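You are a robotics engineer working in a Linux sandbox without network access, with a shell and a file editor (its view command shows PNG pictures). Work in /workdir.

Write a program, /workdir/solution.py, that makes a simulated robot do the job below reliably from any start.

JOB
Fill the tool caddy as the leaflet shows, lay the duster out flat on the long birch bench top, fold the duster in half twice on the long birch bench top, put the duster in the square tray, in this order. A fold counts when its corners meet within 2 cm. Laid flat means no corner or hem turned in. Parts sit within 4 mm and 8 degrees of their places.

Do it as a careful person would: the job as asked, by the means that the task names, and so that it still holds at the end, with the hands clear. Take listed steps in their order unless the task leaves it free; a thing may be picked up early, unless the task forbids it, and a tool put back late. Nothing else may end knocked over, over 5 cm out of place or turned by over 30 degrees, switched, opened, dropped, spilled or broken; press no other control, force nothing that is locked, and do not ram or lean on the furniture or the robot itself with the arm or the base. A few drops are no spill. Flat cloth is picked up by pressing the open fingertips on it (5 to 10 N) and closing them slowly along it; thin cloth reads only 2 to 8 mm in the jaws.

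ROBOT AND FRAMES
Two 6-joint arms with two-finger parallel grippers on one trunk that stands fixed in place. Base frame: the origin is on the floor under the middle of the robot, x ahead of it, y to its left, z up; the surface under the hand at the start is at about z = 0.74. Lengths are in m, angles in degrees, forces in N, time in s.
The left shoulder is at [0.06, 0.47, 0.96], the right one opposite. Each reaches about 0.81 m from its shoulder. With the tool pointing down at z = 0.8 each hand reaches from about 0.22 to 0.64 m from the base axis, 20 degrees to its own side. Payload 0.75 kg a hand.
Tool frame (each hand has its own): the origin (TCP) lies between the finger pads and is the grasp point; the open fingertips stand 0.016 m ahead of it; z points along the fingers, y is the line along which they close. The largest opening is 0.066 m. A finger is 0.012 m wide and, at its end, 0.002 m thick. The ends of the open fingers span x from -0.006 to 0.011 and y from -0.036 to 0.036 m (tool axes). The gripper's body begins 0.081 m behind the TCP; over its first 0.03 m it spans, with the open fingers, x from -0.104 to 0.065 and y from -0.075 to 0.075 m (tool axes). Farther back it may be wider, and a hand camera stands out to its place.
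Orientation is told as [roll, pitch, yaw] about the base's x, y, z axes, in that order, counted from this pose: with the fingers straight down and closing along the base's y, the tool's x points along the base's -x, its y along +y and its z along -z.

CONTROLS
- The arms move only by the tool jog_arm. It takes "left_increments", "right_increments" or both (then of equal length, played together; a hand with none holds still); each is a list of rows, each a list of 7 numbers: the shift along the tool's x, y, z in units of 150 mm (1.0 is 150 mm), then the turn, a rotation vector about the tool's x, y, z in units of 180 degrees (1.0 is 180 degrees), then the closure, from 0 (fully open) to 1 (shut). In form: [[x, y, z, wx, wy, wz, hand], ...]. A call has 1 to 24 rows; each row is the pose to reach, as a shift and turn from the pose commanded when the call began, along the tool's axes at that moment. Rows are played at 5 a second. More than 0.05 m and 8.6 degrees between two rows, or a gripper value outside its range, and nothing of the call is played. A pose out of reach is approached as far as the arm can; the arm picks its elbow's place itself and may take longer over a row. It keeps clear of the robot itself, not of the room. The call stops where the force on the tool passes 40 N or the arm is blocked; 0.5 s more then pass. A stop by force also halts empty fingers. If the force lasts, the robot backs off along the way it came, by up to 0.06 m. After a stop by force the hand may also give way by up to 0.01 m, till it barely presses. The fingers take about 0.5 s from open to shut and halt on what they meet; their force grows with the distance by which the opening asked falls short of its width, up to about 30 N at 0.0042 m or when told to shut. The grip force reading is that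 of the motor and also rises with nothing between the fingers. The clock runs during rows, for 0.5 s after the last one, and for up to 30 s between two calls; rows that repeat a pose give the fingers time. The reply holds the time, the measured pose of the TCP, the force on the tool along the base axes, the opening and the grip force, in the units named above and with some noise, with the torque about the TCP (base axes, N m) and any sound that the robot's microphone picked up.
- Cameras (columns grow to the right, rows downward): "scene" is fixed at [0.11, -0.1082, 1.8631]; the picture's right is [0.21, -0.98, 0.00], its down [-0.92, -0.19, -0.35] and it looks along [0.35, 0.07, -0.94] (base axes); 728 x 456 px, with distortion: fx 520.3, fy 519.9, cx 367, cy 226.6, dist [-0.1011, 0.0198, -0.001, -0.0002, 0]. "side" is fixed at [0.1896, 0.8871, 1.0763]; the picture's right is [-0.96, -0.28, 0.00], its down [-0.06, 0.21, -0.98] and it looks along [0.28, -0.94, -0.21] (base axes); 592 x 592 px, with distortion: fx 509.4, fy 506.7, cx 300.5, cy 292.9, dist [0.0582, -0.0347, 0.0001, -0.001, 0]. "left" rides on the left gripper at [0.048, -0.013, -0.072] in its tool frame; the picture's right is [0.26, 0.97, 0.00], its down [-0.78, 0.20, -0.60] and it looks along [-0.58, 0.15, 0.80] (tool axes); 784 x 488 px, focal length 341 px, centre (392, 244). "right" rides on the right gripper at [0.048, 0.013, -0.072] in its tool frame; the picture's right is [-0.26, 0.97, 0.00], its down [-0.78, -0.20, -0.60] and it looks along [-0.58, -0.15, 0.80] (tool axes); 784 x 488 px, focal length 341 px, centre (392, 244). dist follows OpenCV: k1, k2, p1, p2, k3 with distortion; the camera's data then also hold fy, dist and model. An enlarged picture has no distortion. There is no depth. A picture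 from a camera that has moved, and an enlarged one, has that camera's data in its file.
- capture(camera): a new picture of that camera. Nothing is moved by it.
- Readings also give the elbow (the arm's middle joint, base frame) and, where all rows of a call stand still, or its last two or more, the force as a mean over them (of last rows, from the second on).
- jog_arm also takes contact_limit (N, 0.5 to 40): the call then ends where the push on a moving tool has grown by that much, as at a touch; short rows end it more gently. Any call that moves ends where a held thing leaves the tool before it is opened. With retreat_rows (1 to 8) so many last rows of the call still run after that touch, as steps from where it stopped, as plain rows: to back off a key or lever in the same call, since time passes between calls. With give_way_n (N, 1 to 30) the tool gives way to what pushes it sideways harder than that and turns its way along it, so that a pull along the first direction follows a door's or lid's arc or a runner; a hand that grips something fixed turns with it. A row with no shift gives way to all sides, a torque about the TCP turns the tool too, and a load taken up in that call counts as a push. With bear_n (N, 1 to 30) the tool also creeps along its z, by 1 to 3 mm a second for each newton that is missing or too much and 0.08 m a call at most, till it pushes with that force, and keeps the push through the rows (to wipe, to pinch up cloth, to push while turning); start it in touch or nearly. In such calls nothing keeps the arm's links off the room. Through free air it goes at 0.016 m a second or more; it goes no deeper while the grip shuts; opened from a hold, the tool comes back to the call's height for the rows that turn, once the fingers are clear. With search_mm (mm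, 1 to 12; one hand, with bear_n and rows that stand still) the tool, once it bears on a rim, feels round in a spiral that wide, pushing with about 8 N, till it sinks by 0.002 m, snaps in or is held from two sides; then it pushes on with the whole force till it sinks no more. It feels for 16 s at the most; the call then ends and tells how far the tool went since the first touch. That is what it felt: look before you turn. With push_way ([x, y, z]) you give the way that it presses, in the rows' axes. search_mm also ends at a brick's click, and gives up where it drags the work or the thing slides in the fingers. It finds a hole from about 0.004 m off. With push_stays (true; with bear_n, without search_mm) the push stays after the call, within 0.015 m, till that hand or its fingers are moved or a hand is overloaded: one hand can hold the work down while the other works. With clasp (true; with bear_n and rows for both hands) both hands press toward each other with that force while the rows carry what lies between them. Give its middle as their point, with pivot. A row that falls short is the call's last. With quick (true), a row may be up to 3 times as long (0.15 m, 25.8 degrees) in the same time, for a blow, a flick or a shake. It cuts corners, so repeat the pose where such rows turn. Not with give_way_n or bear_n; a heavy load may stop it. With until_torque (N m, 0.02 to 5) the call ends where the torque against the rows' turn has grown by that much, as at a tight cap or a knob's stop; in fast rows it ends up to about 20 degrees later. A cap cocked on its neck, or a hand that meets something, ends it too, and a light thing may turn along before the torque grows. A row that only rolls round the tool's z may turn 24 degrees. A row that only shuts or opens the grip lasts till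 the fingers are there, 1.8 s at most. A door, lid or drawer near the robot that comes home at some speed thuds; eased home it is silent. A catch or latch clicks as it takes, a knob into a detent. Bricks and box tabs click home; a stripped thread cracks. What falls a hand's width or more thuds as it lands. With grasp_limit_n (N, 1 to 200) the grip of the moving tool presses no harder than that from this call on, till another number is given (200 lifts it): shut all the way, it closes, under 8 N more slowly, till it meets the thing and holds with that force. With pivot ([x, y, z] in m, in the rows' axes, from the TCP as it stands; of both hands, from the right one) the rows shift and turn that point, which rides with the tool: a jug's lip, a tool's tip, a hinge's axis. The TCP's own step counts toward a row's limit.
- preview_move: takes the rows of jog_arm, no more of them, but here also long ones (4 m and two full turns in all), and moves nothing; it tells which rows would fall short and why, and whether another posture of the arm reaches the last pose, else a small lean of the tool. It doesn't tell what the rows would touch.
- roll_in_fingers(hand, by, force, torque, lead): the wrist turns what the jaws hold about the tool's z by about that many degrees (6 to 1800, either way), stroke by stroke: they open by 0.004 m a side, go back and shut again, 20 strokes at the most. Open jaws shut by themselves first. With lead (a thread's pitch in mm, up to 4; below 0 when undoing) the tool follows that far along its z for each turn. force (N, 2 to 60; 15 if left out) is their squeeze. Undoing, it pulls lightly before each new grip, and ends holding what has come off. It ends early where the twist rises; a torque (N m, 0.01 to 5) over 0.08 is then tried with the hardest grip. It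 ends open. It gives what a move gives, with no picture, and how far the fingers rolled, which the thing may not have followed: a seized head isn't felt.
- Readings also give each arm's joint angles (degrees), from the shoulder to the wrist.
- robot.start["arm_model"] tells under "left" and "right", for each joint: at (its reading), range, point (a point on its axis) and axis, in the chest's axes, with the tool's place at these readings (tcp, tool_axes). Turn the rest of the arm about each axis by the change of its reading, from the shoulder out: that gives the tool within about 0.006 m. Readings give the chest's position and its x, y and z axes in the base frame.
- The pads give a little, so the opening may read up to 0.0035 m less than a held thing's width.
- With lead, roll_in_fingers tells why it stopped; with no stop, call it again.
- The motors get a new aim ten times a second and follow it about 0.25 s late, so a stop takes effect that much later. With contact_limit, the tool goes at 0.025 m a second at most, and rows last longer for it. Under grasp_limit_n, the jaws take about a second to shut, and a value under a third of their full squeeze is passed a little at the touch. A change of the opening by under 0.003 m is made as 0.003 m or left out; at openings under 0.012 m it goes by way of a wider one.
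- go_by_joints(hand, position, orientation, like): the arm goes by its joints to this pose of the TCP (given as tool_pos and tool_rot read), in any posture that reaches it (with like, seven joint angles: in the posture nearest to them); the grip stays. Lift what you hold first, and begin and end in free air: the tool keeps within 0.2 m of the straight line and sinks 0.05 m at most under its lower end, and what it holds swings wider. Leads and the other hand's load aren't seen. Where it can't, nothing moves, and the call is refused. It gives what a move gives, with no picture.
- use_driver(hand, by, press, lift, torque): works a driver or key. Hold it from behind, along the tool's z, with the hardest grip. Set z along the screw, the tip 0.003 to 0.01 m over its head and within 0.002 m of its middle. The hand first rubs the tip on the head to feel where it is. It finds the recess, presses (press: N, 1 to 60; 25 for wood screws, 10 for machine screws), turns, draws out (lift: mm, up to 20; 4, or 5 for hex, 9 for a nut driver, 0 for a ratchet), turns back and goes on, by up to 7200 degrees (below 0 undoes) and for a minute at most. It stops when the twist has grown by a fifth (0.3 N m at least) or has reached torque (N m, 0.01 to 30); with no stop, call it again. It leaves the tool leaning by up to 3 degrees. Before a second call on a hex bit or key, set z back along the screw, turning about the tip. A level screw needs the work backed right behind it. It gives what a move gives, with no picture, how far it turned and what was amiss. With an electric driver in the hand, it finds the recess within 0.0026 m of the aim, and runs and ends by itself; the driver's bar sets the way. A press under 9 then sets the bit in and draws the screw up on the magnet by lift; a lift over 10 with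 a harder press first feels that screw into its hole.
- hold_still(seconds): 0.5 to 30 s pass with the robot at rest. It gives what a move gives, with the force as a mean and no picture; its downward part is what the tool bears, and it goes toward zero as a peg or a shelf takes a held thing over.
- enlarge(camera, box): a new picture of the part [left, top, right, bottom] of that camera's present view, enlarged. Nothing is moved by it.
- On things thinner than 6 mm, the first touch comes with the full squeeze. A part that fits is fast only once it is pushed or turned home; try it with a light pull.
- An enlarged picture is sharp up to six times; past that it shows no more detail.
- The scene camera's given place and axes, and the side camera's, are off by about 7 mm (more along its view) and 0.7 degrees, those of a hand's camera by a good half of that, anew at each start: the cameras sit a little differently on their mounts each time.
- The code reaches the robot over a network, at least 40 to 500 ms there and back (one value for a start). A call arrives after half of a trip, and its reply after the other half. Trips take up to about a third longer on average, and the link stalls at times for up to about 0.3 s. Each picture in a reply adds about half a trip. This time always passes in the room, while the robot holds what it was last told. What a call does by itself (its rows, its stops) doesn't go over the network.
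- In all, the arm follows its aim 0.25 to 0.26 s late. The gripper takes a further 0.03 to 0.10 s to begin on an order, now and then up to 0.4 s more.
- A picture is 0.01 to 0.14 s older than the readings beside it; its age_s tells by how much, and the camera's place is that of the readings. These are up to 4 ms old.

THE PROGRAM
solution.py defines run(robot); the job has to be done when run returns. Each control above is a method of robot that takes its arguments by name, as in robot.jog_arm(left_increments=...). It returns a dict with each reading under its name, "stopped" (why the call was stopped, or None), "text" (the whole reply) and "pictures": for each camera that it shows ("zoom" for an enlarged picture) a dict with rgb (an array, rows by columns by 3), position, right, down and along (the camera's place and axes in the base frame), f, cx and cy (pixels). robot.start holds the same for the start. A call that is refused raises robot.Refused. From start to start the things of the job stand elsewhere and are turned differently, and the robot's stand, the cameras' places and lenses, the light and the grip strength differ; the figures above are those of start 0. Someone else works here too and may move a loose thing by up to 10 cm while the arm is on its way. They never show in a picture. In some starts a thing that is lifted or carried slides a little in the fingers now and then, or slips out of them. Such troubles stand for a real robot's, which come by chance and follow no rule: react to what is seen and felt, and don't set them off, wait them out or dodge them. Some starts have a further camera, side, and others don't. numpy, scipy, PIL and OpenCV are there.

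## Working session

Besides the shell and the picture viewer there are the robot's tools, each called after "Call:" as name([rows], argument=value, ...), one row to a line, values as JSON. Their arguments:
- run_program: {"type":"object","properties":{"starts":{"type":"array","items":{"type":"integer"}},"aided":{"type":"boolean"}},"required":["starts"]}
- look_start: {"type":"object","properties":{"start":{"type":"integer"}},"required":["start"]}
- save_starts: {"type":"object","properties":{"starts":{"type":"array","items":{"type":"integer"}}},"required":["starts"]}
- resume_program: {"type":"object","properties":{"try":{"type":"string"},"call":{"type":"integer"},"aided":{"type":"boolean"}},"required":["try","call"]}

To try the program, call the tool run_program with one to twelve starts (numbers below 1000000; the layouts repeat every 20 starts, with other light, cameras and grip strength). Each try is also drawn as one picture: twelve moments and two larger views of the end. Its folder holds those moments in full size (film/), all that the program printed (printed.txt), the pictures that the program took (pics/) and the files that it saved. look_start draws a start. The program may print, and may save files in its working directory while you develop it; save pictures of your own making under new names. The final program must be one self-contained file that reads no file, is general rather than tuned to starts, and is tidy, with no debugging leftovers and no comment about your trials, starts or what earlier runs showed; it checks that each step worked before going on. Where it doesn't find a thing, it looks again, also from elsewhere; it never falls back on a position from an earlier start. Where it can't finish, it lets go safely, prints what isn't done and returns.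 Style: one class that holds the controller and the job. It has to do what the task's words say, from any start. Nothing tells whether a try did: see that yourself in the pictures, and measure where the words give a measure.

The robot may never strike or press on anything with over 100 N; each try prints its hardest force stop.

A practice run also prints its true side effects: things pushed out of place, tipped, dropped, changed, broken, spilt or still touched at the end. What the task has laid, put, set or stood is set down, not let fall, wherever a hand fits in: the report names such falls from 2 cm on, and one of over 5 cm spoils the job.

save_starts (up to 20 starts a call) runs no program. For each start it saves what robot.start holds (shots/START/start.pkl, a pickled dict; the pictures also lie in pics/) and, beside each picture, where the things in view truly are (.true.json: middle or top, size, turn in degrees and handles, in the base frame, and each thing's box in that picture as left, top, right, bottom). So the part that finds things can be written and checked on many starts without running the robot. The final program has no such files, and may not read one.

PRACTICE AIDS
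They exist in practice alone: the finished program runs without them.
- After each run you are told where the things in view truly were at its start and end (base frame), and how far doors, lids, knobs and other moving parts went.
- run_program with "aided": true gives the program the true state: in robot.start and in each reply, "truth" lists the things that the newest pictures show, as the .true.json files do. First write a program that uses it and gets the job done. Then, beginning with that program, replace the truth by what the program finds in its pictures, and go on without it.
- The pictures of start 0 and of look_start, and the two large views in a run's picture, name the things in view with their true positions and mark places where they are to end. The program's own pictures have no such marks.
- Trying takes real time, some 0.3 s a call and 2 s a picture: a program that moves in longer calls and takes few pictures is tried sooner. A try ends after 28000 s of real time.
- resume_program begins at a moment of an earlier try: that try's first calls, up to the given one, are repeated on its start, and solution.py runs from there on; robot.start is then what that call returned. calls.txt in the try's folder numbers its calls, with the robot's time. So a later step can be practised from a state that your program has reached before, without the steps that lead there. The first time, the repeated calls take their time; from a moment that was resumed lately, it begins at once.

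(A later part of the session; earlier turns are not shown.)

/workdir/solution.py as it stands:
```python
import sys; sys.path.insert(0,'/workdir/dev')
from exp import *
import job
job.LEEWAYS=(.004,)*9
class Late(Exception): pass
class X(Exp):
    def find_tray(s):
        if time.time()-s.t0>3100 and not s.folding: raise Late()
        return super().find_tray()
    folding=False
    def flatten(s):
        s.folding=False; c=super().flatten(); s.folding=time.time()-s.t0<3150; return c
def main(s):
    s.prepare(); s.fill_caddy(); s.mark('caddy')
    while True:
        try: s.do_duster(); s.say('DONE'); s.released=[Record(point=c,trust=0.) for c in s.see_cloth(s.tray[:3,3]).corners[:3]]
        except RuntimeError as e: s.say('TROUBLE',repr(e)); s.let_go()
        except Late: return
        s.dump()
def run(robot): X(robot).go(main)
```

```bash
cd /workdir && cat parts/60_flatten.py parts/70_fold.py parts/80_work.py
```

```text
    # ---- Laying the duster flat ----

    def crookedness(self, cloth, left, right):
        """How far the nearer part of the outline strays from the line between two tips."""
        across = np.cross(UP, unit(right.point - left.point))
        offsets = np.roll((cloth.outline - left.point) @ across, -left.index)
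        arcs = np.split(offsets, [(right.index - left.index) % len(offsets)])
        return min(np.abs(arc).max() for arc in arcs)

    def recall_tips(self, cloth):
        """A tip that was just held is as likely a corner as before; the one that trailed last is one."""
        for tip in cloth.tips:
            away = min((length(tip.point - grip.point) for grip in self.released), default=1.0)
            tip.fresh = away > 0.06
        for grip in self.released:
            near = [tip for tip in cloth.tips if length(tip.point - grip.point) < 0.06]
            if near:
                tip = min(near, key=lambda tip: tip.angle)
                tip.trust = max(grip.trust * (1.0 if tip.angle < 105 else 0.5), tip.trust * (cloth.share > 0.8))
        if self.released and cloth.tips:
            first, last = self.released[0].point, self.released[-1].point
            along = unit(last - first)
            tail = max(cloth.tips, key=lambda tip: length(tip.point - first - along * (along @ (tip.point - first))))
            tail.trust = max(tail.trust, 0.75 * np.exp(-(max(0.0, tail.angle - 100) / 20) ** 2))

    def edge_grips(self, cloth):
        """Pairs of tips with a straight piece of hem between them, each with its merit."""
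        for left, right in permutations(cloth.tips, 2):
            span = length(left.point - right.point)
            if 0.17 < span < 0.32 and (left.fresh or right.fresh):
                crooked = self.crookedness(cloth, left, right)
                merit = (0.4 + 1.1 * left.trust + 0.9 * right.trust + 8 * min(0.0, span - 0.27)
                         + 0.7 * (span > (0.255 if left.fresh and right.fresh else 0.284))
                         - min(max(0.0, crooked - 0.012) / 0.03, 1.0))
                yield Record(merit=merit, grips=[self.hem_grip(cloth, tip.point, other.point, tip.trust)
                                                 for tip, other in ((left, right), (right, left))])

    def kite_grips(self, cloth):
        """The head of a duster that was drawn out by a corner, and a point on its broader flank."""
        for head in cloth.tips:
            rays = cloth.outline - head.point
            tail = rays[length(rays).argmax()]
            if length(tail) > 0.335 and head.angle < 100 and len(self.released) == 1:
                flanks = np.flatnonzero(np.abs(length(rays) - 0.27) < 0.005)
                widths = rays[flanks] @ np.cross(UP, unit(tail))
                flank = self.describe_tip(cloth, flanks[np.abs(widths).argmax()])
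                head.trust, flank.trust = max(head.trust, min(0.9, (length(tail) - 0.33) / 0.07)), 0.0
                yield Record(merit=0.3 + 1.3 * head.trust + 12 * min(widths.max(), -widths.min(), 0.035),
                             grips=[self.tip_grip(head), self.tip_grip(flank)])

    def near_grips(self, cloth):
        trusts = [max((tip.trust for tip in cloth.tips if length(tip.point - corner) < 0.03), default=0.0)
                  for corner in cloth.corners]
        return [self.hem_grip(cloth, cloth.corners[own], cloth.corners[1 - own], trusts[own]) for own in (0, 1)]

    def open_further(self, cloth, daring):
        """Choose the most promising way to lay the duster out anew, and do it."""
        self.recall_tips(cloth)
        ways = [Record(merit=tip.trust + 2 * length(tip.point - cloth.middle) - max(tip.angle, 70) / 200
                       + 0.4 * tip.fresh - 2 * max(0.0, cloth.share - 0.55), grips=[self.tip_grip(tip)],
                       along=heading(tip.inward)) for tip in cloth.tips]
        ways += [Record(merit=-2.0, grips=[Grip(point, 0.036, 90)], along=0.0)
                 for point in cloth.inside[self.chance.integers(len(cloth.inside), size=12)]]
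        if cloth.share > 0.3:
            ways += self.edge_grips(cloth)
        if cloth.share > 0.36:
            ways += self.kite_grips(cloth)
        near = cloth.share > 0.5 and self.plan_pair(*self.near_grips(cloth))
        if near:
            ways.append(Record(merit=2.5 * cloth.share - 1.2, grips=self.near_grips(cloth)))
        for way in ways:
            way.merit += daring * self.chance.normal()
        while ways:
            way = ways.pop(np.argmax([way.merit for way in ways]))
            if not way.grips:
                self.say('FETCH', round(way.merit, 1))
                span = self.take_near_hem(near)
                return self.fetch(span, self.grip_depths(cloth)) if span else self.let_go()
            if len(way.grips) == 1:
                if plan := self.plan_pinch("right", way.grips[0], way.along, either_way=True):
                    self.say('DRAG', round(way.merit, 1), round(plan.trust, 1))
                    return self.drag_out(plan)
            elif plans := self.plan_pair(*way.grips):
                self.say('SPREAD', round(way.merit, 1), *[round(plan.trust, 1) for plan in plans])
                return self.spread(plans)
            elif near and length([grip.point for grip in way.grips] - cloth.ends[:1:-1]).max() < 0.04:
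                ways.append(Record(merit=way.merit - (0.3 if cloth.share > 0.8 else 1.0), grips=[]))

    def strokes(self, cloth):
        """Strokes (name, pin, way) for the hems and corners that may be turned in, the likeliest first."""
        pairs = [(1, 2), (0, 3), (0, 0), (1, 1), (2, 2), (3, 3), (2, 1), (3, 0), (1, 0), (0, 1), (2, 3), (3, 2)]
        for own, other in pairs:
            corner, side = cloth.corners[own], cloth.corners[own] - cloth.corners[other]
            if own == other and cloth.gaps[own] > 0.009:
                outward = turn(cloth.yaw * UP) @ unit(CORNERS[own])
                yield (own, other), corner - min(2 * cloth.gaps[own] + 0.015, 0.06) * outward, outward
            elif own != other and length(side) < 0.286:
                outward, inward = unit(side), unit(cloth.middle - corner)
                aside = unit(inward - outward * (outward @ inward))
                yield (own, other), corner - 0.045 * outward + 0.018 * aside, outward

    def stroke_out(self, cloth):
        """Smooth a nearly flat duster for as long as that helps; gives it as it is seen then."""
        done, fruitless = [], 0
        while fruitless < 3 and cloth.share > 0.75 and cloth.sides.min() > 0.22 and cloth.sides.max() < 0.31:
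            stroke = next((stroke for stroke in self.strokes(cloth) if stroke[0] not in done), None)
            if stroke is None:
                break
            done.append(stroke[0])
            if self.smooth(*stroke[1:]):
                self.say('SMOOTH', *stroke[0])
                before, cloth = cloth, self.see_cloth()
                gain = max((cloth.sides - before.sides).max(), (before.gaps - cloth.gaps).max())
                fruitless = (fruitless + 1) * (gain < 0.004)
        return cloth

    def is_flat(self, cloth, leeway=0.0):
        return (cloth.share > 0.93 - 3 * leeway and cloth.sides.min() > 0.28 - leeway
                and cloth.gaps.max() < 0.014 + leeway)

    def flatten(self):
        """Lay the duster out and smooth it until it is flat; gives it as it is seen then."""
        best, stale = 0.0, 0
        for lays in range(MOST_LAYS):
            self.find_tray()
            cloth = self.see_cloth()
            self.mark(f'it{self.n}')
            short = self.origin[0] - cloth.corners[:2, 0].min()
            if cloth.share > 0.75 and short > 0.012:
                self.say('SLIDE', round(short * 1000))
                self.slide(cloth, np.array([short + 0.012, 0, 0]))
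                cloth = self.see_cloth()
            cloth = self.stroke_out(cloth)
            if self.is_flat(cloth, 0.001 * max(0, lays - 8)):
                return cloth
            best, stale = max(best, cloth.share), (stale + 1) * (cloth.share < best + 0.02)
            self.open_further(cloth, min(0.05 + 0.05 * stale, 0.4))
        raise RuntimeError("the duster did not come out flat")

    # ---- Folding the duster and putting it away ----

    def edge_grip(self, cloth, corner, toward, inset, lip, width, dip, still=0.5):
        """A grip of the edge from a corner toward a point, with the outer fingertip `lip` beyond it."""
        along = unit(at_height(toward - corner, 0))
        inward = unit(np.cross(UP, along) * (np.cross(UP, along) @ (cloth.middle - corner)))
        point = cloth.outline[length(cloth.outline - corner - inset * along + 0.006 * inward).argmin()]
        width += 0.003 * min(self.misses, 2)
        return Grip(point + (width / 2 - lip) * inward, width, 0, 0.0, -dip * DEGREE * inward, still * inward, 0.0)

    def room(self, cloth):
        """How far the duster stays from the board on its left and from the tray on its right."""
        return [((np.abs(carry(np.linalg.inv(pose), cloth.outline)[:, :2]) - size[:2] / 2).max(1)).min()
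                for pose, size in ((self.board, BOARD), (self.tray, TRAY))]

    def arrange(self, cloth, need):
        """Slide the duster square and clear of the board, with the room it needs before the tray."""
        for _ in range(3):
            left, right = self.room(cloth)
            shift = (left - max(0.004, min((left + right) / 2, left + right - need - 0.005))) * np.array([0, 1, 0])
            shift[0] = max(0.0, self.origin[0] - cloth.corners[:2, 0].min())
            self.say('room', round(left * 1000), round(right * 1000), shift * 1000, round(cloth.yaw / DEGREE))
            if min(left, right - need) > 0 and shift[0] < 0.025 and abs(cloth.yaw) < 8 * DEGREE or length(shift) < 0.005:
                break
            self.slide(cloth, shift + 0.005 * unit(shift), -cloth.yaw)
            cloth = self.see_cloth()
        return cloth

    def extent(self, cloth, way, places):
        """How far a straight edge of the partly hidden duster lies along a way, level with some places."""
        across = np.cross(way, UP)
        bands = np.round((cloth.outline - cloth.middle) @ across / 0.005) * 0.005
        levels, edge = np.array([(band, (cloth.outline[bands == band] @ way).max())
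                                 for band in np.unique(bands)]).T
        shown = edge > np.percentile(edge, 90) - 0.022
        line = least_squares(lambda line: np.r_[(np.polyval(line, levels) - edge)[shown], 0.04 * line[0]],
                             [0, np.percentile(edge, 80)], loss="cauchy", f_scale=0.002).x
        return np.polyval(line, (places - cloth.middle) @ across)

    def hem_insets(self, cloth, corners):
        """How far inside some of the outline's corners the dark line of an upper layer's edge shows."""
        half = np.ptp(cloth.outline, axis=0)[:2] / 2 + 0.02
        low, high = cloth.middle[:2] - half, cloth.middle[:2] + half
        view, grid = self.look_down(low, high), ground(low, high, BENCH + 0.003, 0.0008)
        light = np.nan_to_num(sample(view.shades, project(view, grid))) @ (1 / 6, -1 / 3, 1)
        xx, xy, yy = (4 * ndimage.gaussian_filter(light, 2, order) for order in ((2, 0), (1, 1), (0, 2)))
        ridge = (xx + yy) / 2 + np.hypot((xx - yy) / 2, xy)
        lines = grid[(ridge > 0.03) & (ridge > 0.75 * ndimage.maximum_filter(ridge, 5))]
        insets = ((cloth.corners[corners] - lines[:, None]) @ turn(cloth.yaw * UP) * CORNERS[corners])[..., :2]
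        return (insets.min(-1) * (insets.max(-1) < 0.04)).max(0, initial=0.0)

    def take_for_folding(self, cloth, inset):
        """Pinch the near hem and draw the far one within reach.

        Gives the duster as it is seen then, the hands' span, and how much cloth lies beyond each grip.
        """
        grips = [self.edge_grip(cloth, *cloth.ends[pair], inset, 0.007, 0.028, 2) for pair in ([0, 1], [1, 0])]
        pairs = (self.plan_pair(*(grip._replace(leeway=leeway) for grip, leeway in zip(grips, leeways)))
                 for leeways in ((0, 0), (15, 0), (0, 15), (15, 15), (30, 30)))
        plans = next(filter(None, pairs), None)
        sides, goal = length(cloth.ends[:2] - cloth.ends[:1:-1]), self.reach_of_far_hem(cloth)
        self.say('hem sides', sides * 1000, ((cloth.ends - self.origin)[:, :2] * [1000, -1000]).round().astype(int).tolist()); self.meet('flat')
        span = plans and self.take_near_hem(plans, again=False)
        if span and self.lead_cloth({plan.hand: [plan.point + (-0.008, 0, 0.012)] for plan in plans}):
            depths = self.grip_depths(self.see_cloth())
            self.say('hems', (sides - depths) * 1000)
            if cloth := self.draw_near(span, depths, goal):
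                return cloth, span, sides - depths
        return None

    def lay_on_far_hem(self, cloth, span, hems):
        """Bring the held hem close to the far one, then as much farther as puts the fold in the middle."""
        middle, along, onward = self.far_hem(cloth)
        for plan in self.pleats.values():
            plan.yaw += heading(onward) - 2 * plan.swerve
        aims = middle + np.outer([-span / 2, span / 2], along) - np.outer(hems + 0.025, onward)
        path = [height * UP - short * onward
                for short, height in ((0.115, 0.11), (0.07, 0.095), (0.03, 0.05), (0.0, 0.016))]
        if not self.lead_cloth({hand: aim + path for hand, aim in zip(HANDS, aims)}, 0.015):
            return False
        held = self.see_cloth()
        far = middle @ onward + np.clip(self.extent(held, onward, aims) - middle @ onward, -0.005, 0.012)
        under = far + self.extent(held, -onward, aims)
        advances = np.clip(0.026 + 1.7 * (under - 0.156) * (np.abs(under - 0.15) < 0.035), 0.0, 0.042)
        self.say('under', under * 1000, 'drift', (far - middle @ onward) * 1000, 'adv', advances * 1000)
        laid = self.lead_cloth({hand: [aim + advance * onward + height * UP for height in (0.014, 0.009)]
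                                for hand, aim, advance in zip(HANDS, aims, advances)}, 0.012)
        self.tails('fold1'); self.under(far, onward, aims)
        return laid

    def smooth_strip(self, cloth, corners):
        """Stroke the upper layer out over some of the strip's far corners."""
        for own in corners:
            inward = unit(cloth.corners[5 - own] - cloth.corners[own])
            back = unit(cloth.corners[3 - own] - cloth.corners[own])
            self.smooth(cloth.corners[own] + 0.056 * back + 0.036 * inward, -back); self.meet('s')
            self.smooth(cloth.corners[own] + 0.038 * back + 0.038 * inward, -unit(back + inward)); self.meet('s')

    def fold_away(self, cloth):
        """Take the near hem, draw the far half within reach, and lay the hem on the far one."""
        taken = self.take_for_folding(self.arrange(cloth, 0.003), 0.036)
        laid = taken and self.lay_on_far_hem(*taken)
        self.let_go()
        if laid:
            cloth = self.see_cloth(); self.meet('raw1'); self.detail(cloth, 'raw1')
            self.smooth_strip(cloth, (3, 2))
            cloth = self.see_cloth(); self.meet('pre1'); self.detail(cloth, 'pre1')
            self.smooth_strip(cloth, [own for own, inset in zip((3, 2), self.hem_insets(cloth, [3, 2]))
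                                      if inset > 0.012 or cloth.gaps[own] > 0.009])

    def lay_on_left_end(self, cloth, strip, inset):
        """Bring the held end close to the left one, then as much farther as puts the fold in the middle."""
        plan, onward = self.pleats["right"], unit(strip[1] - strip[0])
        left_end = cloth.corners[3] + inset * np.cross(UP, onward)
        hem = length(strip[1] - strip[0]) - (left_end - self.fingertip("right")) @ onward
        self.say('hem', round(hem * 1000), round(length(strip[1] - strip[0]) * 1000))
        aim = left_end - ((hem + 0.032) / 2 + 0.016) * onward
        self.lead_cloth({"right": [aim - short * onward + height * UP for short, height in (
            (0.17, 0.04), (0.13, 0.085), (0.09, 0.095))]}, 0.015)
        for short, height, tilt in ((0.05, 0.08, 20), (0.018, 0.045, 30), (0.0, 0.018, 30)):
            plan.tilt = tilt * DEGREE * np.cross(UP, onward)
            if not self.lead_cloth({"right": [aim - short * onward + height * UP]}, 0.015):
                return False
        under = left_end @ onward + self.extent(self.see_cloth(), -onward, aim)
        spare = 2 * under - length(strip[1] - strip[0]) - 0.025
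        advance = np.clip(0.02 + 0.8 * spare * (abs(spare) < 0.045), 0.004, 0.036)
        self.say('under', round(under * 1000), 'adv', round(advance * 1000))
        laid = self.lead_cloth({"right": [aim + advance * onward + 0.014 * UP]}, 0.012)
        self.tails('fold2'); self.under(left_end @ onward, onward, aim)
        return laid

    def smooth_packet(self, cloth):
        """Stroke the upper layers out over the packet's left edge and its open corner."""
        onward = unit(cloth.corners[3] - cloth.corners[2])
        inward = np.cross(UP, onward)
        self.smooth(cloth.corners[[0, 3]].mean(0) - 0.06 * onward, onward); self.meet('s')
        self.smooth(cloth.corners[3] - 0.04 * onward + 0.04 * inward, unit(onward - inward))

    def fold_across(self, cloth, inset=0.065):
        """Take the middle of the strip's right end and lay it on the left end."""
        cloth = self.arrange(cloth, 0.018)
        onward = unit(cloth.corners[3] - cloth.corners[2])
        grip = self.edge_grip(cloth, cloth.corners[2], cloth.corners[1], inset, 0.004, 0.04, 3.5)
        plan = self.plan_pinch("right", grip, heading(onward) + np.pi / 2, either_way=True)
        laid = (plan and self.pinch(plan, again=False)
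                and self.lead_cloth({"right": [plan.point - 0.008 * onward + 0.012 * UP]})
                and self.lay_on_left_end(self.see_cloth(), cloth.corners[2:], inset))
        self.let_go()
        if laid:
            cloth = self.see_cloth(); self.meet('raw2'); self.detail(cloth, 'raw2')
            self.smooth_packet(cloth)
            cloth = self.see_cloth(); self.meet('pre2'); self.detail(cloth, 'pre2')
            if self.hem_insets(cloth, [3])[0] > 0.014 or cloth.gaps[3] > 0.009:
                self.smooth_packet(cloth)

    def overhang(self, cloth):
        """The shift that would bring the duster clear of the tray's walls."""
        points = carry(np.linalg.inv(self.tray), cloth.outline)
        shift = np.maximum(0, -0.104 - points.min(0)) - np.maximum(0, points.max(0) - 0.104)
        return self.tray[:3, :3] @ at_height(shift, 0)

    def put_away(self, cloth):
        """Take the packet by its closed corner, where the folds tie all layers, and draw it into the tray."""
        if 0 < length(shift := self.overhang(cloth)) < 0.04:
            return self.slide(cloth, shift + 0.015 * unit(shift))
        outward = unit(cloth.corners[1] - cloth.corners[3])
        grip = Grip(cloth.corners[1] - (0.022 + 0.002 * min(self.misses, 2)) * outward, 0.06, 0)
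        plan = self.plan_pinch("right", grip, heading(outward), either_way=True)
        if plan and self.pinch(plan, again=False):
            self.meet('held')
            self.lead_cloth({"right": [self.fingertip("right") + 0.015 * outward + 0.05 * UP]}, 0.02)
            yaw, floor = plan.yaw - heading(outward), shifted(self.tray, UP * (BENCH - self.tray[2, 3]))
            for facing, path in (((0, -1, 0), [(0, 0.15, 0.06), (0.03, 0.04, 0.06)]),
                                 ((-1, -1, 0), [(-0.02, -0.02, 0.05), (-0.064, -0.064, 0.02)])):
                plan.yaw += wrapped(yaw + heading(floor[:3, :3] @ facing) - plan.yaw)
                self.lead_cloth({"right": carry(floor, path)}, 0.022)
        self.let_go()

    # ---- The job ----

    def is_strip(self, cloth, leeway):
        """Whether the duster is folded once, with both layers reaching into its far corners."""
        ends, sides = cloth.sides[1::2], cloth.sides[::2]
        self.say('strip', cloth.sides * 1000, cloth.gaps * 1000, self.hem_insets(cloth, [3, 2]) * 1000)
        return (abs(cloth.share - 0.485) < 0.03 + 3 * leeway and np.abs(sides - 0.2935).max() < 0.011 + leeway
                and np.abs(ends - 0.148).max() < 0.0055 + leeway
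                and (cloth.gaps < np.array([0.02, 0.02, 0.009, 0.009]) + leeway).all()
                and self.hem_insets(cloth, [3, 2]).max() < 0.012 + 1.5 * leeway)

    def is_packet(self, cloth, leeway):
        """Whether the duster is folded twice, with all layers reaching into its far left corner."""
        self.say('packet', cloth.sides * 1000, cloth.gaps * 1000, self.hem_insets(cloth, [3]) * 1000)
        return (abs(cloth.share - 0.25) < 0.035 + 2 * leeway and np.abs(cloth.sides - 0.1495).max() < 0.0075 + leeway
                and (cloth.gaps < np.array([0.02, 0.025, 0.02, 0.009]) + leeway).all()
                and self.hem_insets(cloth, [3])[0] < 0.014 + 1.5 * leeway)

    def is_stowed(self, cloth, leeway):
        return length(self.overhang(cloth)) < 0.005 and self.is_packet(cloth, leeway + 0.001)

    def advance(self, cloth, step, ready, done, leeway):
        """Do a step, and again while it leaves the duster as it was; gives the duster if it is done."""
        for _ in range(4):
            self.find_tray()
            step(cloth)
            cloth = self.see_cloth(self.tray[:3, 3] if step == self.put_away else None)
            self.meet(step.__name__); self.detail(cloth, step.__name__); self.mark(f'g{self.n}')
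            if done(cloth, leeway):
                self.say('PASS', step.__name__)
                return cloth
            if not ready(cloth, leeway + 0.003) or step == self.put_away and not self.overhang(cloth).any():
                break
        self.say('FAIL', step.__name__)
        if cloth.share < 0.33:  # Of a packet's corners, only the open one is a corner of the duster.
            self.released = [Record(point=corner, trust=0.0) for corner in cloth.corners[:3]]
        return None

    def do_duster(self):
        """Take the duster from stage to stage; where one is spoiled, begin again by laying it flat."""
        stages = ((self.fold_away, self.is_flat, self.is_strip), (self.fold_across, self.is_strip, self.is_packet),
                  (self.put_away, self.is_packet, self.is_stowed))
        for leeway in LEEWAYS:
            self.undone = STEPS[1:]
            cloth = self.flatten(); self.mark(f'flat{self.n}')
            for stage in stages:
                self.undone = self.undone[1:]
                if not (cloth := self.advance(cloth, *stage, leeway)):
                    break
            else:
                return
        raise RuntimeError("the folds did not come out true")

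    def work(self):
        try:
            self.prepare()
            self.fill_caddy(); self.mark('caddy')
            self.do_duster()
            self.fill_caddy()
            self.undone = []
        except (RuntimeError, self.robot.Refused) as trouble:
            print(f"Stopped: {trouble}. Not done: {', '.join(self.undone)}."); self.say('TROUBLE', repr(trouble))
            self.let_go()
        else:
            print("The caddy is filled, and the duster lies folded twice in the tray.")
        self.park(*HANDS)


def run(robot):
    Job(robot).work()
```

```bash
cd /workdir && cat dev/exp.py && cat cl.py && cat fo.py && cat t12.py && ls runs | tail -15
```

```text
import sys,time,pickle,traceback
from job import *
import job
np.set_printoptions(precision=1,suppress=True,linewidth=200)
class Exp(Job):
    """experiment wrapper: logs calls, keeps truth"""
    shut=1; squeeze=25
    def __init__(s,robot,resume=None,closure=None):
        s.n=0; s.t0=time.time(); s.log=[]; s.truth={}; s.views=[]; s.note(robot.start)
        if resume is None:
            super().__init__(robot); s.sidepic=robot.start['pictures'].get('side'); return
        s.robot=robot; s.state=robot.start; s.restore(resume); s.sightings=[]; s.views=[None]
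        if not hasattr(s,'sidepic'): s.sidepic=pickle.load(open(f"/workdir/shots/{resume.split('start')[1].split('/')[0]}/start.pkl",'rb'))['pictures']['side']
        s.smoothed=[]; s.pleats={}; s.released=getattr(s,'released',[]); s.misses=0; s.choose_ground()
        if 'left_tool_pos' not in s.state: s.call('hold_still',seconds=.5)
        for h in HANDS:
            s.lead[h]=np.zeros(6); s.lead[h][1:3]=s.strain(h); s.closure[h]=1. if s.opening(h)<.012 else 1-s.opening(h)/FULL_OPENING
    def note(s,r):
        if r.get('truth'):
            s.all=r['truth']
            for t in r['truth']: s.truth[t['name']]=t
    def call(s,control,**kw):
        r=super().call(control,**kw); s.n+=1; s.note(r)
        s.log.append((control,kw,{k:v for k,v in r.items() if k not in('pictures','text')}))
        if r.get('stopped') and 'contact_limit' not in kw: s.say('STOP',r['stopped'])
        return r
    def view(s,camera,picture):
        v=super().view(camera,picture)
        s.views.append((s.n,{k:x for k,x in vars(v).items() if k not in('rgb','shades','blurred')},getattr(s,'all',None),s.state.get(camera+'_gripper_width'))); return v
    def say(s,*a):
        with open('out.txt','a') as f: print(f"[{s.n} {s.state['clock']:.0f}s {time.time()-s.t0:.0f}r]",*a,file=f)
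    def keep(s):
        return {k:v for k,v in vars(s).items() if k not in('robot','state','log','views','n','t0','truth','all','sightings')}
    def mark(s,name):
        pickle.dump((s.n,s.keep()),open(name+'.pkl','wb')); s.say('MARK',name)
    def restore(s,path):
        n,d=pickle.load(open(path,'rb')); vars(s).update(d); s.n=n
    def dump(s): pickle.dump((s.log,s.views,s.keep()),open('log.pkl','wb'))
    def prep(s): s.prepare()
    def go(s,f):
        try: f(s)
        except Exception as e: s.say(" < ".join(f"{f.name}:{f.lineno}" for f in traceback.extract_tb(e.__traceback__)[::-1][:7]),repr(e)); print('EXC',repr(e)[:150])
        s.dump()
    def prepare(s):
        super().prepare()
        c=np.array(s.truth['tool caddy']['centre']); s.tc=frame(at_height(c,CADDY_TOP))
        s.fix=s.caddy@np.linalg.inv(s.tc); s.choose_ground()
        s.say('cal',len(s.sightings),s.fix[:3,3]*1000,*[np.degrees(s.offsets[h]) for h in HANDS]); s.mark('cal')
    def check(s,tag,plan):
        ts=[t for t in s.all if any(k in t['name'] for k in('tube','dropper','punch'))]
        P=s.pose(plan.hand)@plan.held; mid=carry(P,s.shapes[plan.name].height/2*UP); t=min(ts,key=lambda t:length(np.array(t['centre'])-mid))
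        hole=np.array(s.truth['tool caddy']['centre'])+turn(np.radians(s.truth['tool caddy']['yaw']+90)*UP)@[*HOLES[plan.name],0]; hole[2]=.759
        e=mid-plan.goal[:3,3]; tr=np.array(t['centre'])-hole
        s.say(tag,'foot',(P[:3,3]-plan.goal[:3,3])*1000,'est-true',(e-tr)*1000,'tilt',round(np.degrees(np.arccos(P[2,2])),1),t['tilt'],'yaw',t['yaw'],'F',s.state[plan.hand+'_wrist_force'])
    def survey(s):
        old=dict(s.parts); super().survey()
        T=parts_of(s.all,s.fix); s.say('survey',*[f"{n[:3]}:"+('LOST' if n not in s.parts else 'IN' if s.seated(n) else ('lie' if s.parts[n][2,2]<.7 else '')+(f"{length(carry(s.parts[n],.034*UP)-carry(T[n],.034*UP))*1000:.0f}" if n in T else '?')) for n in PARTS],s.truth['tool caddy']['centre'],s.truth['tool caddy']['yaw'])
    def under(s,far,onward,aims): s.say('under2',(far+s.extent(s.see_cloth(),-onward,aims))*1000)
    def pinched(s,*ps):
      for p in ps:
        d=length(s.corners()-p.point); s.say('pinch',p.hand,'corner',d.argmin(),round(d.min()*1000),'lean',f'{np.degrees(np.arccos(-p.pose[2,2])):.0f}/{np.degrees(wrapped(p.yaw-p.along)):.0f}','w',round(s.opening(p.hand)*1000,1))
    def corners(s): return carry(s.fix,s.truth['duster']['own_corners'])
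    def see_cloth(s,*a):
        c=super().see_cloth(*a); s.draw(c.view,'held' if s.pleats else 'see',c,a[0] if a and a[0] is not None else ()); return c
    def snap(s,tag=''):
        m=carry(s.fix,s.truth['duster']['centre']) if not s.pleats else at_height(s.fingertip(list(s.pleats)[0]),BENCH)+[.04,.06,0]; v=s.look_down(m[:2]-.22,m[:2]+.22); s.draw(v,tag,None,m)
    def draw(s,v,tag,c=None,mid=()):
        m=s.origin; lo,hi=m[:2]-(.04,.36),m[:2]+(.40,.03)
        if len(mid): lo,hi=mid[:2]-(.22,.195),mid[:2]+(.22,.195)
        g=ground(lo,hi,BENCH+.003,.001)[::-1,::-1]
        t=np.ascontiguousarray(np.nan_to_num(sample(v.rgb.astype(np.float32),project(v,g))).astype(np.uint8))
        px=lambda p:(int((g[0,0,1]-p[1])*1000),int((g[0,0,0]-p[0])*1000))
        if c:
            for q in c.tips: cv2.line(t,px(q.point),px(q.point+.016*q.inward),(0,0,255),1); cv2.putText(t,f'{q.angle:.0f}/{q.trust*10:.0f}',px(q.point-.012*q.inward),0,.45,(0,0,255),1)
        msg=[tag,c and round(c.share,2)]
        if 'duster' in s.truth:
            d=s.truth['duster']
            for i,p in enumerate(s.corners()): cv2.circle(t,px(p),2,(255,0,0),-1); cv2.putText(t,str(i),px(p-[.004,.004,0]),0,.5,(255,0,0),1)
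            msg+=['open',d['lies_open'],'top',d['top_z'],((s.corners()-m)*[1000,-1000,1000]).round().astype(int).tolist()]
        if c: msg+=['quad',((c.corners-m)[:,:2]*[1000,-1000]).round().astype(int).tolist(),'sides',(c.sides*1000).round().astype(int),'gaps',(c.gaps*1000).round().astype(int)]
        cv2.imwrite(f's{s.n:03d}_{tag}.png',t[:,:,::-1]); s.say(*msg)
    def hand(s,h,tag=''):
        v=s.look(h); c=project(v,s.fingertip(h)).astype(int); im=v.rgb[max(0,c[1]-110):c[1]+150,max(0,c[0]-130):c[0]+130]
        cv2.imwrite(f's{s.n:03d}_{h[0]}{tag}.png',im[:,:,::-1])
    def tails(s,tag=''):
        C=s.corners(); s.say(tag,*[f"{h[0]} tip {((s.fingertip(h)-s.origin)*[1000,-1000,1000]).round()} corner {((C[length(C-s.fingertip(h)).argmin()]-s.fingertip(h))*[1000,-1000,1000]).round()}" for h in s.pleats])
    def variant(s):
        n=int(open('/workdir/v/n').read()); open('/workdir/v/n','w').write(str(n+1)); s.say('VARIANT',n); return n
    def rep(s,h,tag=''): s.say(tag,h,s.fingertip(h)*1000,'F',s.state[h+'_wrist_force'],'w',s.opening(h),s.state[h+'_finger_force'],s.state['stopped'])
    def side(s,tag=''):
        p=s.sidepic
        if p is None or not getattr(s,'sides',False): return
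        from u import proj
        c=s.caddy[:3,3]; uv=proj(p,np.array([[x,c[1]-y,z] for x in (c[0]-.27,c[0]+.12) for y in (.28,.4) for z in (.73,1.17)]))
        box=np.clip(np.r_[uv.min(0),uv.max(0)],0,591).astype(int).tolist()
        r=s.robot.enlarge(camera='side',box=box); s.note(r); z=r['pictures']['zoom']['rgb']; s.n+=1; s.views.append(None)
        if 'duster' in s.truth: s.say('side',tag,((s.corners()-s.origin)*[1000,-1000,1000]).round().astype(int).tolist())
        k=440/max(z.shape); cv2.imwrite(f's{s.n:03d}_side_{tag}.png',cv2.resize(z,None,fx=k,fy=k,interpolation=cv2.INTER_AREA)[:,:,::-1])
COL=['black','blue','red','yellow']
def parts_of(ts,fix=np.eye(4)):
    out={}; tubes=[t for t in ts if t['name']=='parts tube']
    if len(tubes)<4: tubes=[]
    for n,t in list(zip([c+' tube' for c in COL],tubes))+[(n,t) for t in ts for n in('dropper','punch') if n in t['name']]:
        R=turn([0,0,np.radians(t['yaw'])])
        if t['tilt']>45: R=np.array([[0,1,0],[0,0,-1],[-1,0,0.]])
        out[n]=fix@frame(np.array(t['centre'])-R[:,2]*t['size'][2]/2,R)
    return out
def closeup(s,q,tag,size=.045):
    """scene close-up round a point, with true corners"""
    v=s.look_down(q[:2]-size-.01,q[:2]+size+.01); cell=size*2/225
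    g=ground(q[:2]-size,q[:2]+size,BENCH+.003,cell)[::-1,::-1]
    t=np.ascontiguousarray(np.nan_to_num(sample(v.rgb.astype(np.float32),project(v,g))).astype(np.uint8))[:225,:225].copy()
    for i,p in enumerate(s.corners()):
        px=(int((g[0,0,1]-p[1])/cell),int((g[0,0,0]-p[0])/cell)); cv2.circle(t,px,2,(255,0,0),-1); cv2.putText(t,f'{i} z{(p[2]-BENCH)*1000:.0f}',px,0,.45,(255,0,0),1)
    cv2.imwrite(f's{s.n:03d}_c{tag}.png',t[:,:,::-1]); s.say('closeup',tag,((s.corners()-s.origin)*[1000,-1000,1000]).round().astype(int).tolist(),s.truth['duster']['lies_open'])
Exp.closeup=closeup
def meet(s,tag=''):
    C=s.corners(); D=length(C[:,None]-C)*1000
    s.say('MEET',tag,*[f'{a}{b}:{D[a,b]:.0f}' for a in range(4) for b in range(a) if D[a,b]<120],'open',s.truth['duster']['lies_open'],((C-s.origin)*[1000,-1000,1000]).round().astype(int).tolist())
Exp.meet=meet
def auto(robot,*pats):
    """the Exp resumed from the mark whose clock matches"""
    import glob,re
    for pat in pats:
        for f in sorted(glob.glob(f'/workdir/runs/{pat}/out.txt')):
            for m in re.finditer(r'\[(\d+) (\d+)s \d+r\] MARK (\w+)',open(f).read()):
                if abs(int(m[2])-robot.start['clock'])<2.5: return Exp(robot,f.replace('out.txt',m[3]+'.pkl'))
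    raise RuntimeError('no mark')
def peek(s,h,q,yaws,tag):
    """hand-camera close-ups of a point from several headings"""
    for yaw in yaws:
        for lean in (0,-15,15,-30,30):
            A=pointing(np.radians(yaw),np.radians(lean)); P=frame(at_height(q,BENCH+.05)+.045*at_height(A[:,0],0),A)
            if s.slack(h,P)>0: break
        else: continue
        s.closure[h]=0.; s.move({h:s.route(h,P,.86)})
        v=s.look(h); c=project(v,at_height(q,BENCH+.005)); box=np.clip(np.r_[c-95,c+95],0,[783,487,783,487]).astype(int).tolist()
        z=s.view(h,s.call('enlarge',camera=h,box=box)['pictures']['zoom']); im=z.rgb.copy()
        for i,p in enumerate(s.corners()):
            px=tuple(project(z,p).astype(int).tolist())
            if max(map(abs,px))<2000: cv2.circle(im,px,4,(255,0,0),-1); cv2.putText(im,str(i),px,0,1,(255,0,0),2)
        cv2.imwrite(f's{s.n:03d}_peek{tag}{yaw}.png',im[:,:,::-1])
    s.meet(tag)
Exp.peek=peek

def detail(s,c,tag):
    half=np.ptp(c.outline,axis=0)[:2]/2+.02; v=s.look_down(c.middle[:2]-half,c.middle[:2]+half)
    pickle.dump((tag,{k:x for k,x in vars(v).items() if k not in('shades','blurred')},{k:x for k,x in vars(c).items() if k not in('view','inside','light')},s.corners()),open(f'd{s.n:03d}_{tag}.pkl','wb'))
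Exp.detail=detail

def shifts(s,tag,C0,way):
    d=(s.corners()-C0)*1000; b=d[C0[:,2].argmin()]; o=np.argsort(C0[:,2]); s.say('SH',tag,b.round().astype(int),'rel on',((d-b)@way)[o].round().astype(int),'x',((d-b)@np.cross(UP,way))[o].round().astype(int),'w',round(s.opening('right')*1000,1),s.state['right_finger_force'])
Exp.shifts=shifts
import sys,glob,re
for d in sorted(glob.glob(f'/workdir/runs/{sys.argv[1]}_*'),key=lambda d:int(d.split('start')[1])):
    o=d.split('start')[1]+':'
    for l in open(d+'/out.txt'):
        w=l.split('] ',1)[-1].split()
        if not w: continue
        if w[0]=='see': o+=f" |{w[3] if len(w)>3 else w[1]}|"
        elif w[0]=='pinch': o+=f" {w[1][0].upper()}{w[3]}:{w[4]}/{w[-1]}"
        elif w[0]=='STOP': o+=' LEFT' if 'left the tool' in l else ' FORCE' if 'force' in l else ' STOP'
        elif w[0]=='GATE': o+=f' <{w[1]}:{w[2][0]}>'
        elif w[0]=='second': o+=' 2nd'+w[1]+w[2][0]
        elif w[0]=='SMOOTH': o+=' s'+w[1]+w[2]
        elif w[0].isupper() and w[0] not in('MARK','MEET','TUG1','TUG2','VARIANT'): o+=' '+w[0][:2]+'('+','.join(x[0] if x in('True','False') else x for x in w[1:])+')'
        elif 'Error' in l or 'Refused' in l: o+=' '+l[:200]
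    print(o)
import sys,glob,re,ast,numpy as np
for d in sorted(glob.glob(f'/workdir/runs/{sys.argv[1]}_*'),key=lambda d:int(d.split('start')[1])):
    o=''; last=''
    for l in open(d+'/out.txt'):
        n=l[1:].split()[0] if l.startswith('[') else ''; t=l.split('] ',1)[-1].strip(); w=t.split()
        if not w: continue
        sq=lambda s:re.sub(r'\s+',' ',re.sub(r'\.\d*','',s)).replace('[ ','[').replace(' ]',']')
        if w[0]=='MEET':
            C=np.array(ast.literal_eval(t[t.index('[['):]))
            if w[1]=='flat':
                near=np.argsort(C[:,0])[:2]; far=np.argsort(C[:,0])[2:]
                od=[far[C[far,1].argmin()],near[C[near,1].argmin()],near[C[near,1].argmax()],far[C[far,1].argmax()]]; o+=f"\n{d.split('start')[1]}/{n}"; st=1; continue
            C=C[od]; D=np.linalg.norm(C[:,None]-C,axis=2); f=lambda v:','.join(map(str,v))
            if w[1] in('raw1','pre1','fold_away') and (w[1]!='fold_away' or last!=C.tolist()): o+=f" {w[1][:4]} L{f(C[1]-C[0])} R{f(C[2]-C[3])}"
            if w[1] in('raw2','pre2','fold_across','put_away') and (w[1]!='fold_across' or last!=C.tolist()): o+=f" {w[1][:6]} {D.max():.0f}"+(f" ({' '.join(f(C[k]-C[0]) for k in(1,2,3))})" if w[1]!='raw2' else '')
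            last=C.tolist()
        elif w[0] in('under','under2','hem') and w[1]!='sides': o+=' '+sq(t).replace('under','u').replace('drift','d')
        elif w[0]=='hems' and len(w)<5 and t.endswith(']'): o+=' '+sq(t)
        elif w[0] in('strip','packet'): g=' '+sq(t)[len(w[0])+1:]; o+=g if g not in o[-150:] else ''
        elif w[0] in('PASS','FAIL'): o+=' '+w[0]+('\n     ' if w[0]=='PASS' and w[1]!='put_away' else '')
    print(o,end='')
print()
import sys; sys.path.insert(0,'/workdir/dev'); sys.path.insert(0,'/workdir')
from mock import *
from solution import X
import job
def out(n=1200): print('\n'.join(l[:150] for l in open('out.txt').read().split('\n') if not any(k in l for k in('MEET','] see','] held','MARK')))[-n:]); open('out.txt','w')
j=mock(X,'070_start100','it417'); j.open_further(j.see_cloth(),0); out()
j=mock(X,'071_start121','flat0'); c=j.see_cloth(); print(j.is_flat(c),j.far_hem_is_whole(c)); j.shown=j.pics[353]; t=j.take_for_folding(c,.036); j.shown=j.pics[355]; j.lay_on_far_hem(*t); j.let_go(); out()
n=[k for k in sorted(j.pics) if k>360]; print(n)
for k in n:
    j.shown=j.pics[k]
    try: c=j.see_cloth()
    except Exception as e: continue
    if .45<c.share<.52 and j.is_strip(c,.004): break
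out(300); j.fold_across(c); out()
for k in n[::-1]:
    j.shown=j.pics[k]
    try: c=j.see_cloth()
    except Exception as e: continue
    if .22<c.share<.3 and j.is_packet(c,.004) and length(j.overhang(c))>.05: break
print(j.advance(c,j.put_away,j.is_packet,j.is_stowed,0)); out(500)
j=mock(X,'070_start101','it382',444); job.MOST_LAYS=1
try: j.flatten()
except RuntimeError as e: print(e)
out()
j=mock(X,'071_start128','caddy'); import re
L=open('/workdir/runs/071_start128/out.txt').read(); n=[int(x) for x in re.findall(r'\[(\d+) \S+ \S+ held',L)]; it=[int(x) for x in re.findall(r'MARK it(\d+)',L)]
j.shown=j.pics[it[3]]; c=j.see_cloth(); j.shown=j.pics[[k for k in n if k>it[1]][0]]; j.open_further(c,0); out()
071_start132
071_start135
071_start138
072_start138
072_start140
072_start141
072_start142
072_start143
072_start144
072_start145
072_start146
072_start147
072_start148
072_start153
072_start154
```

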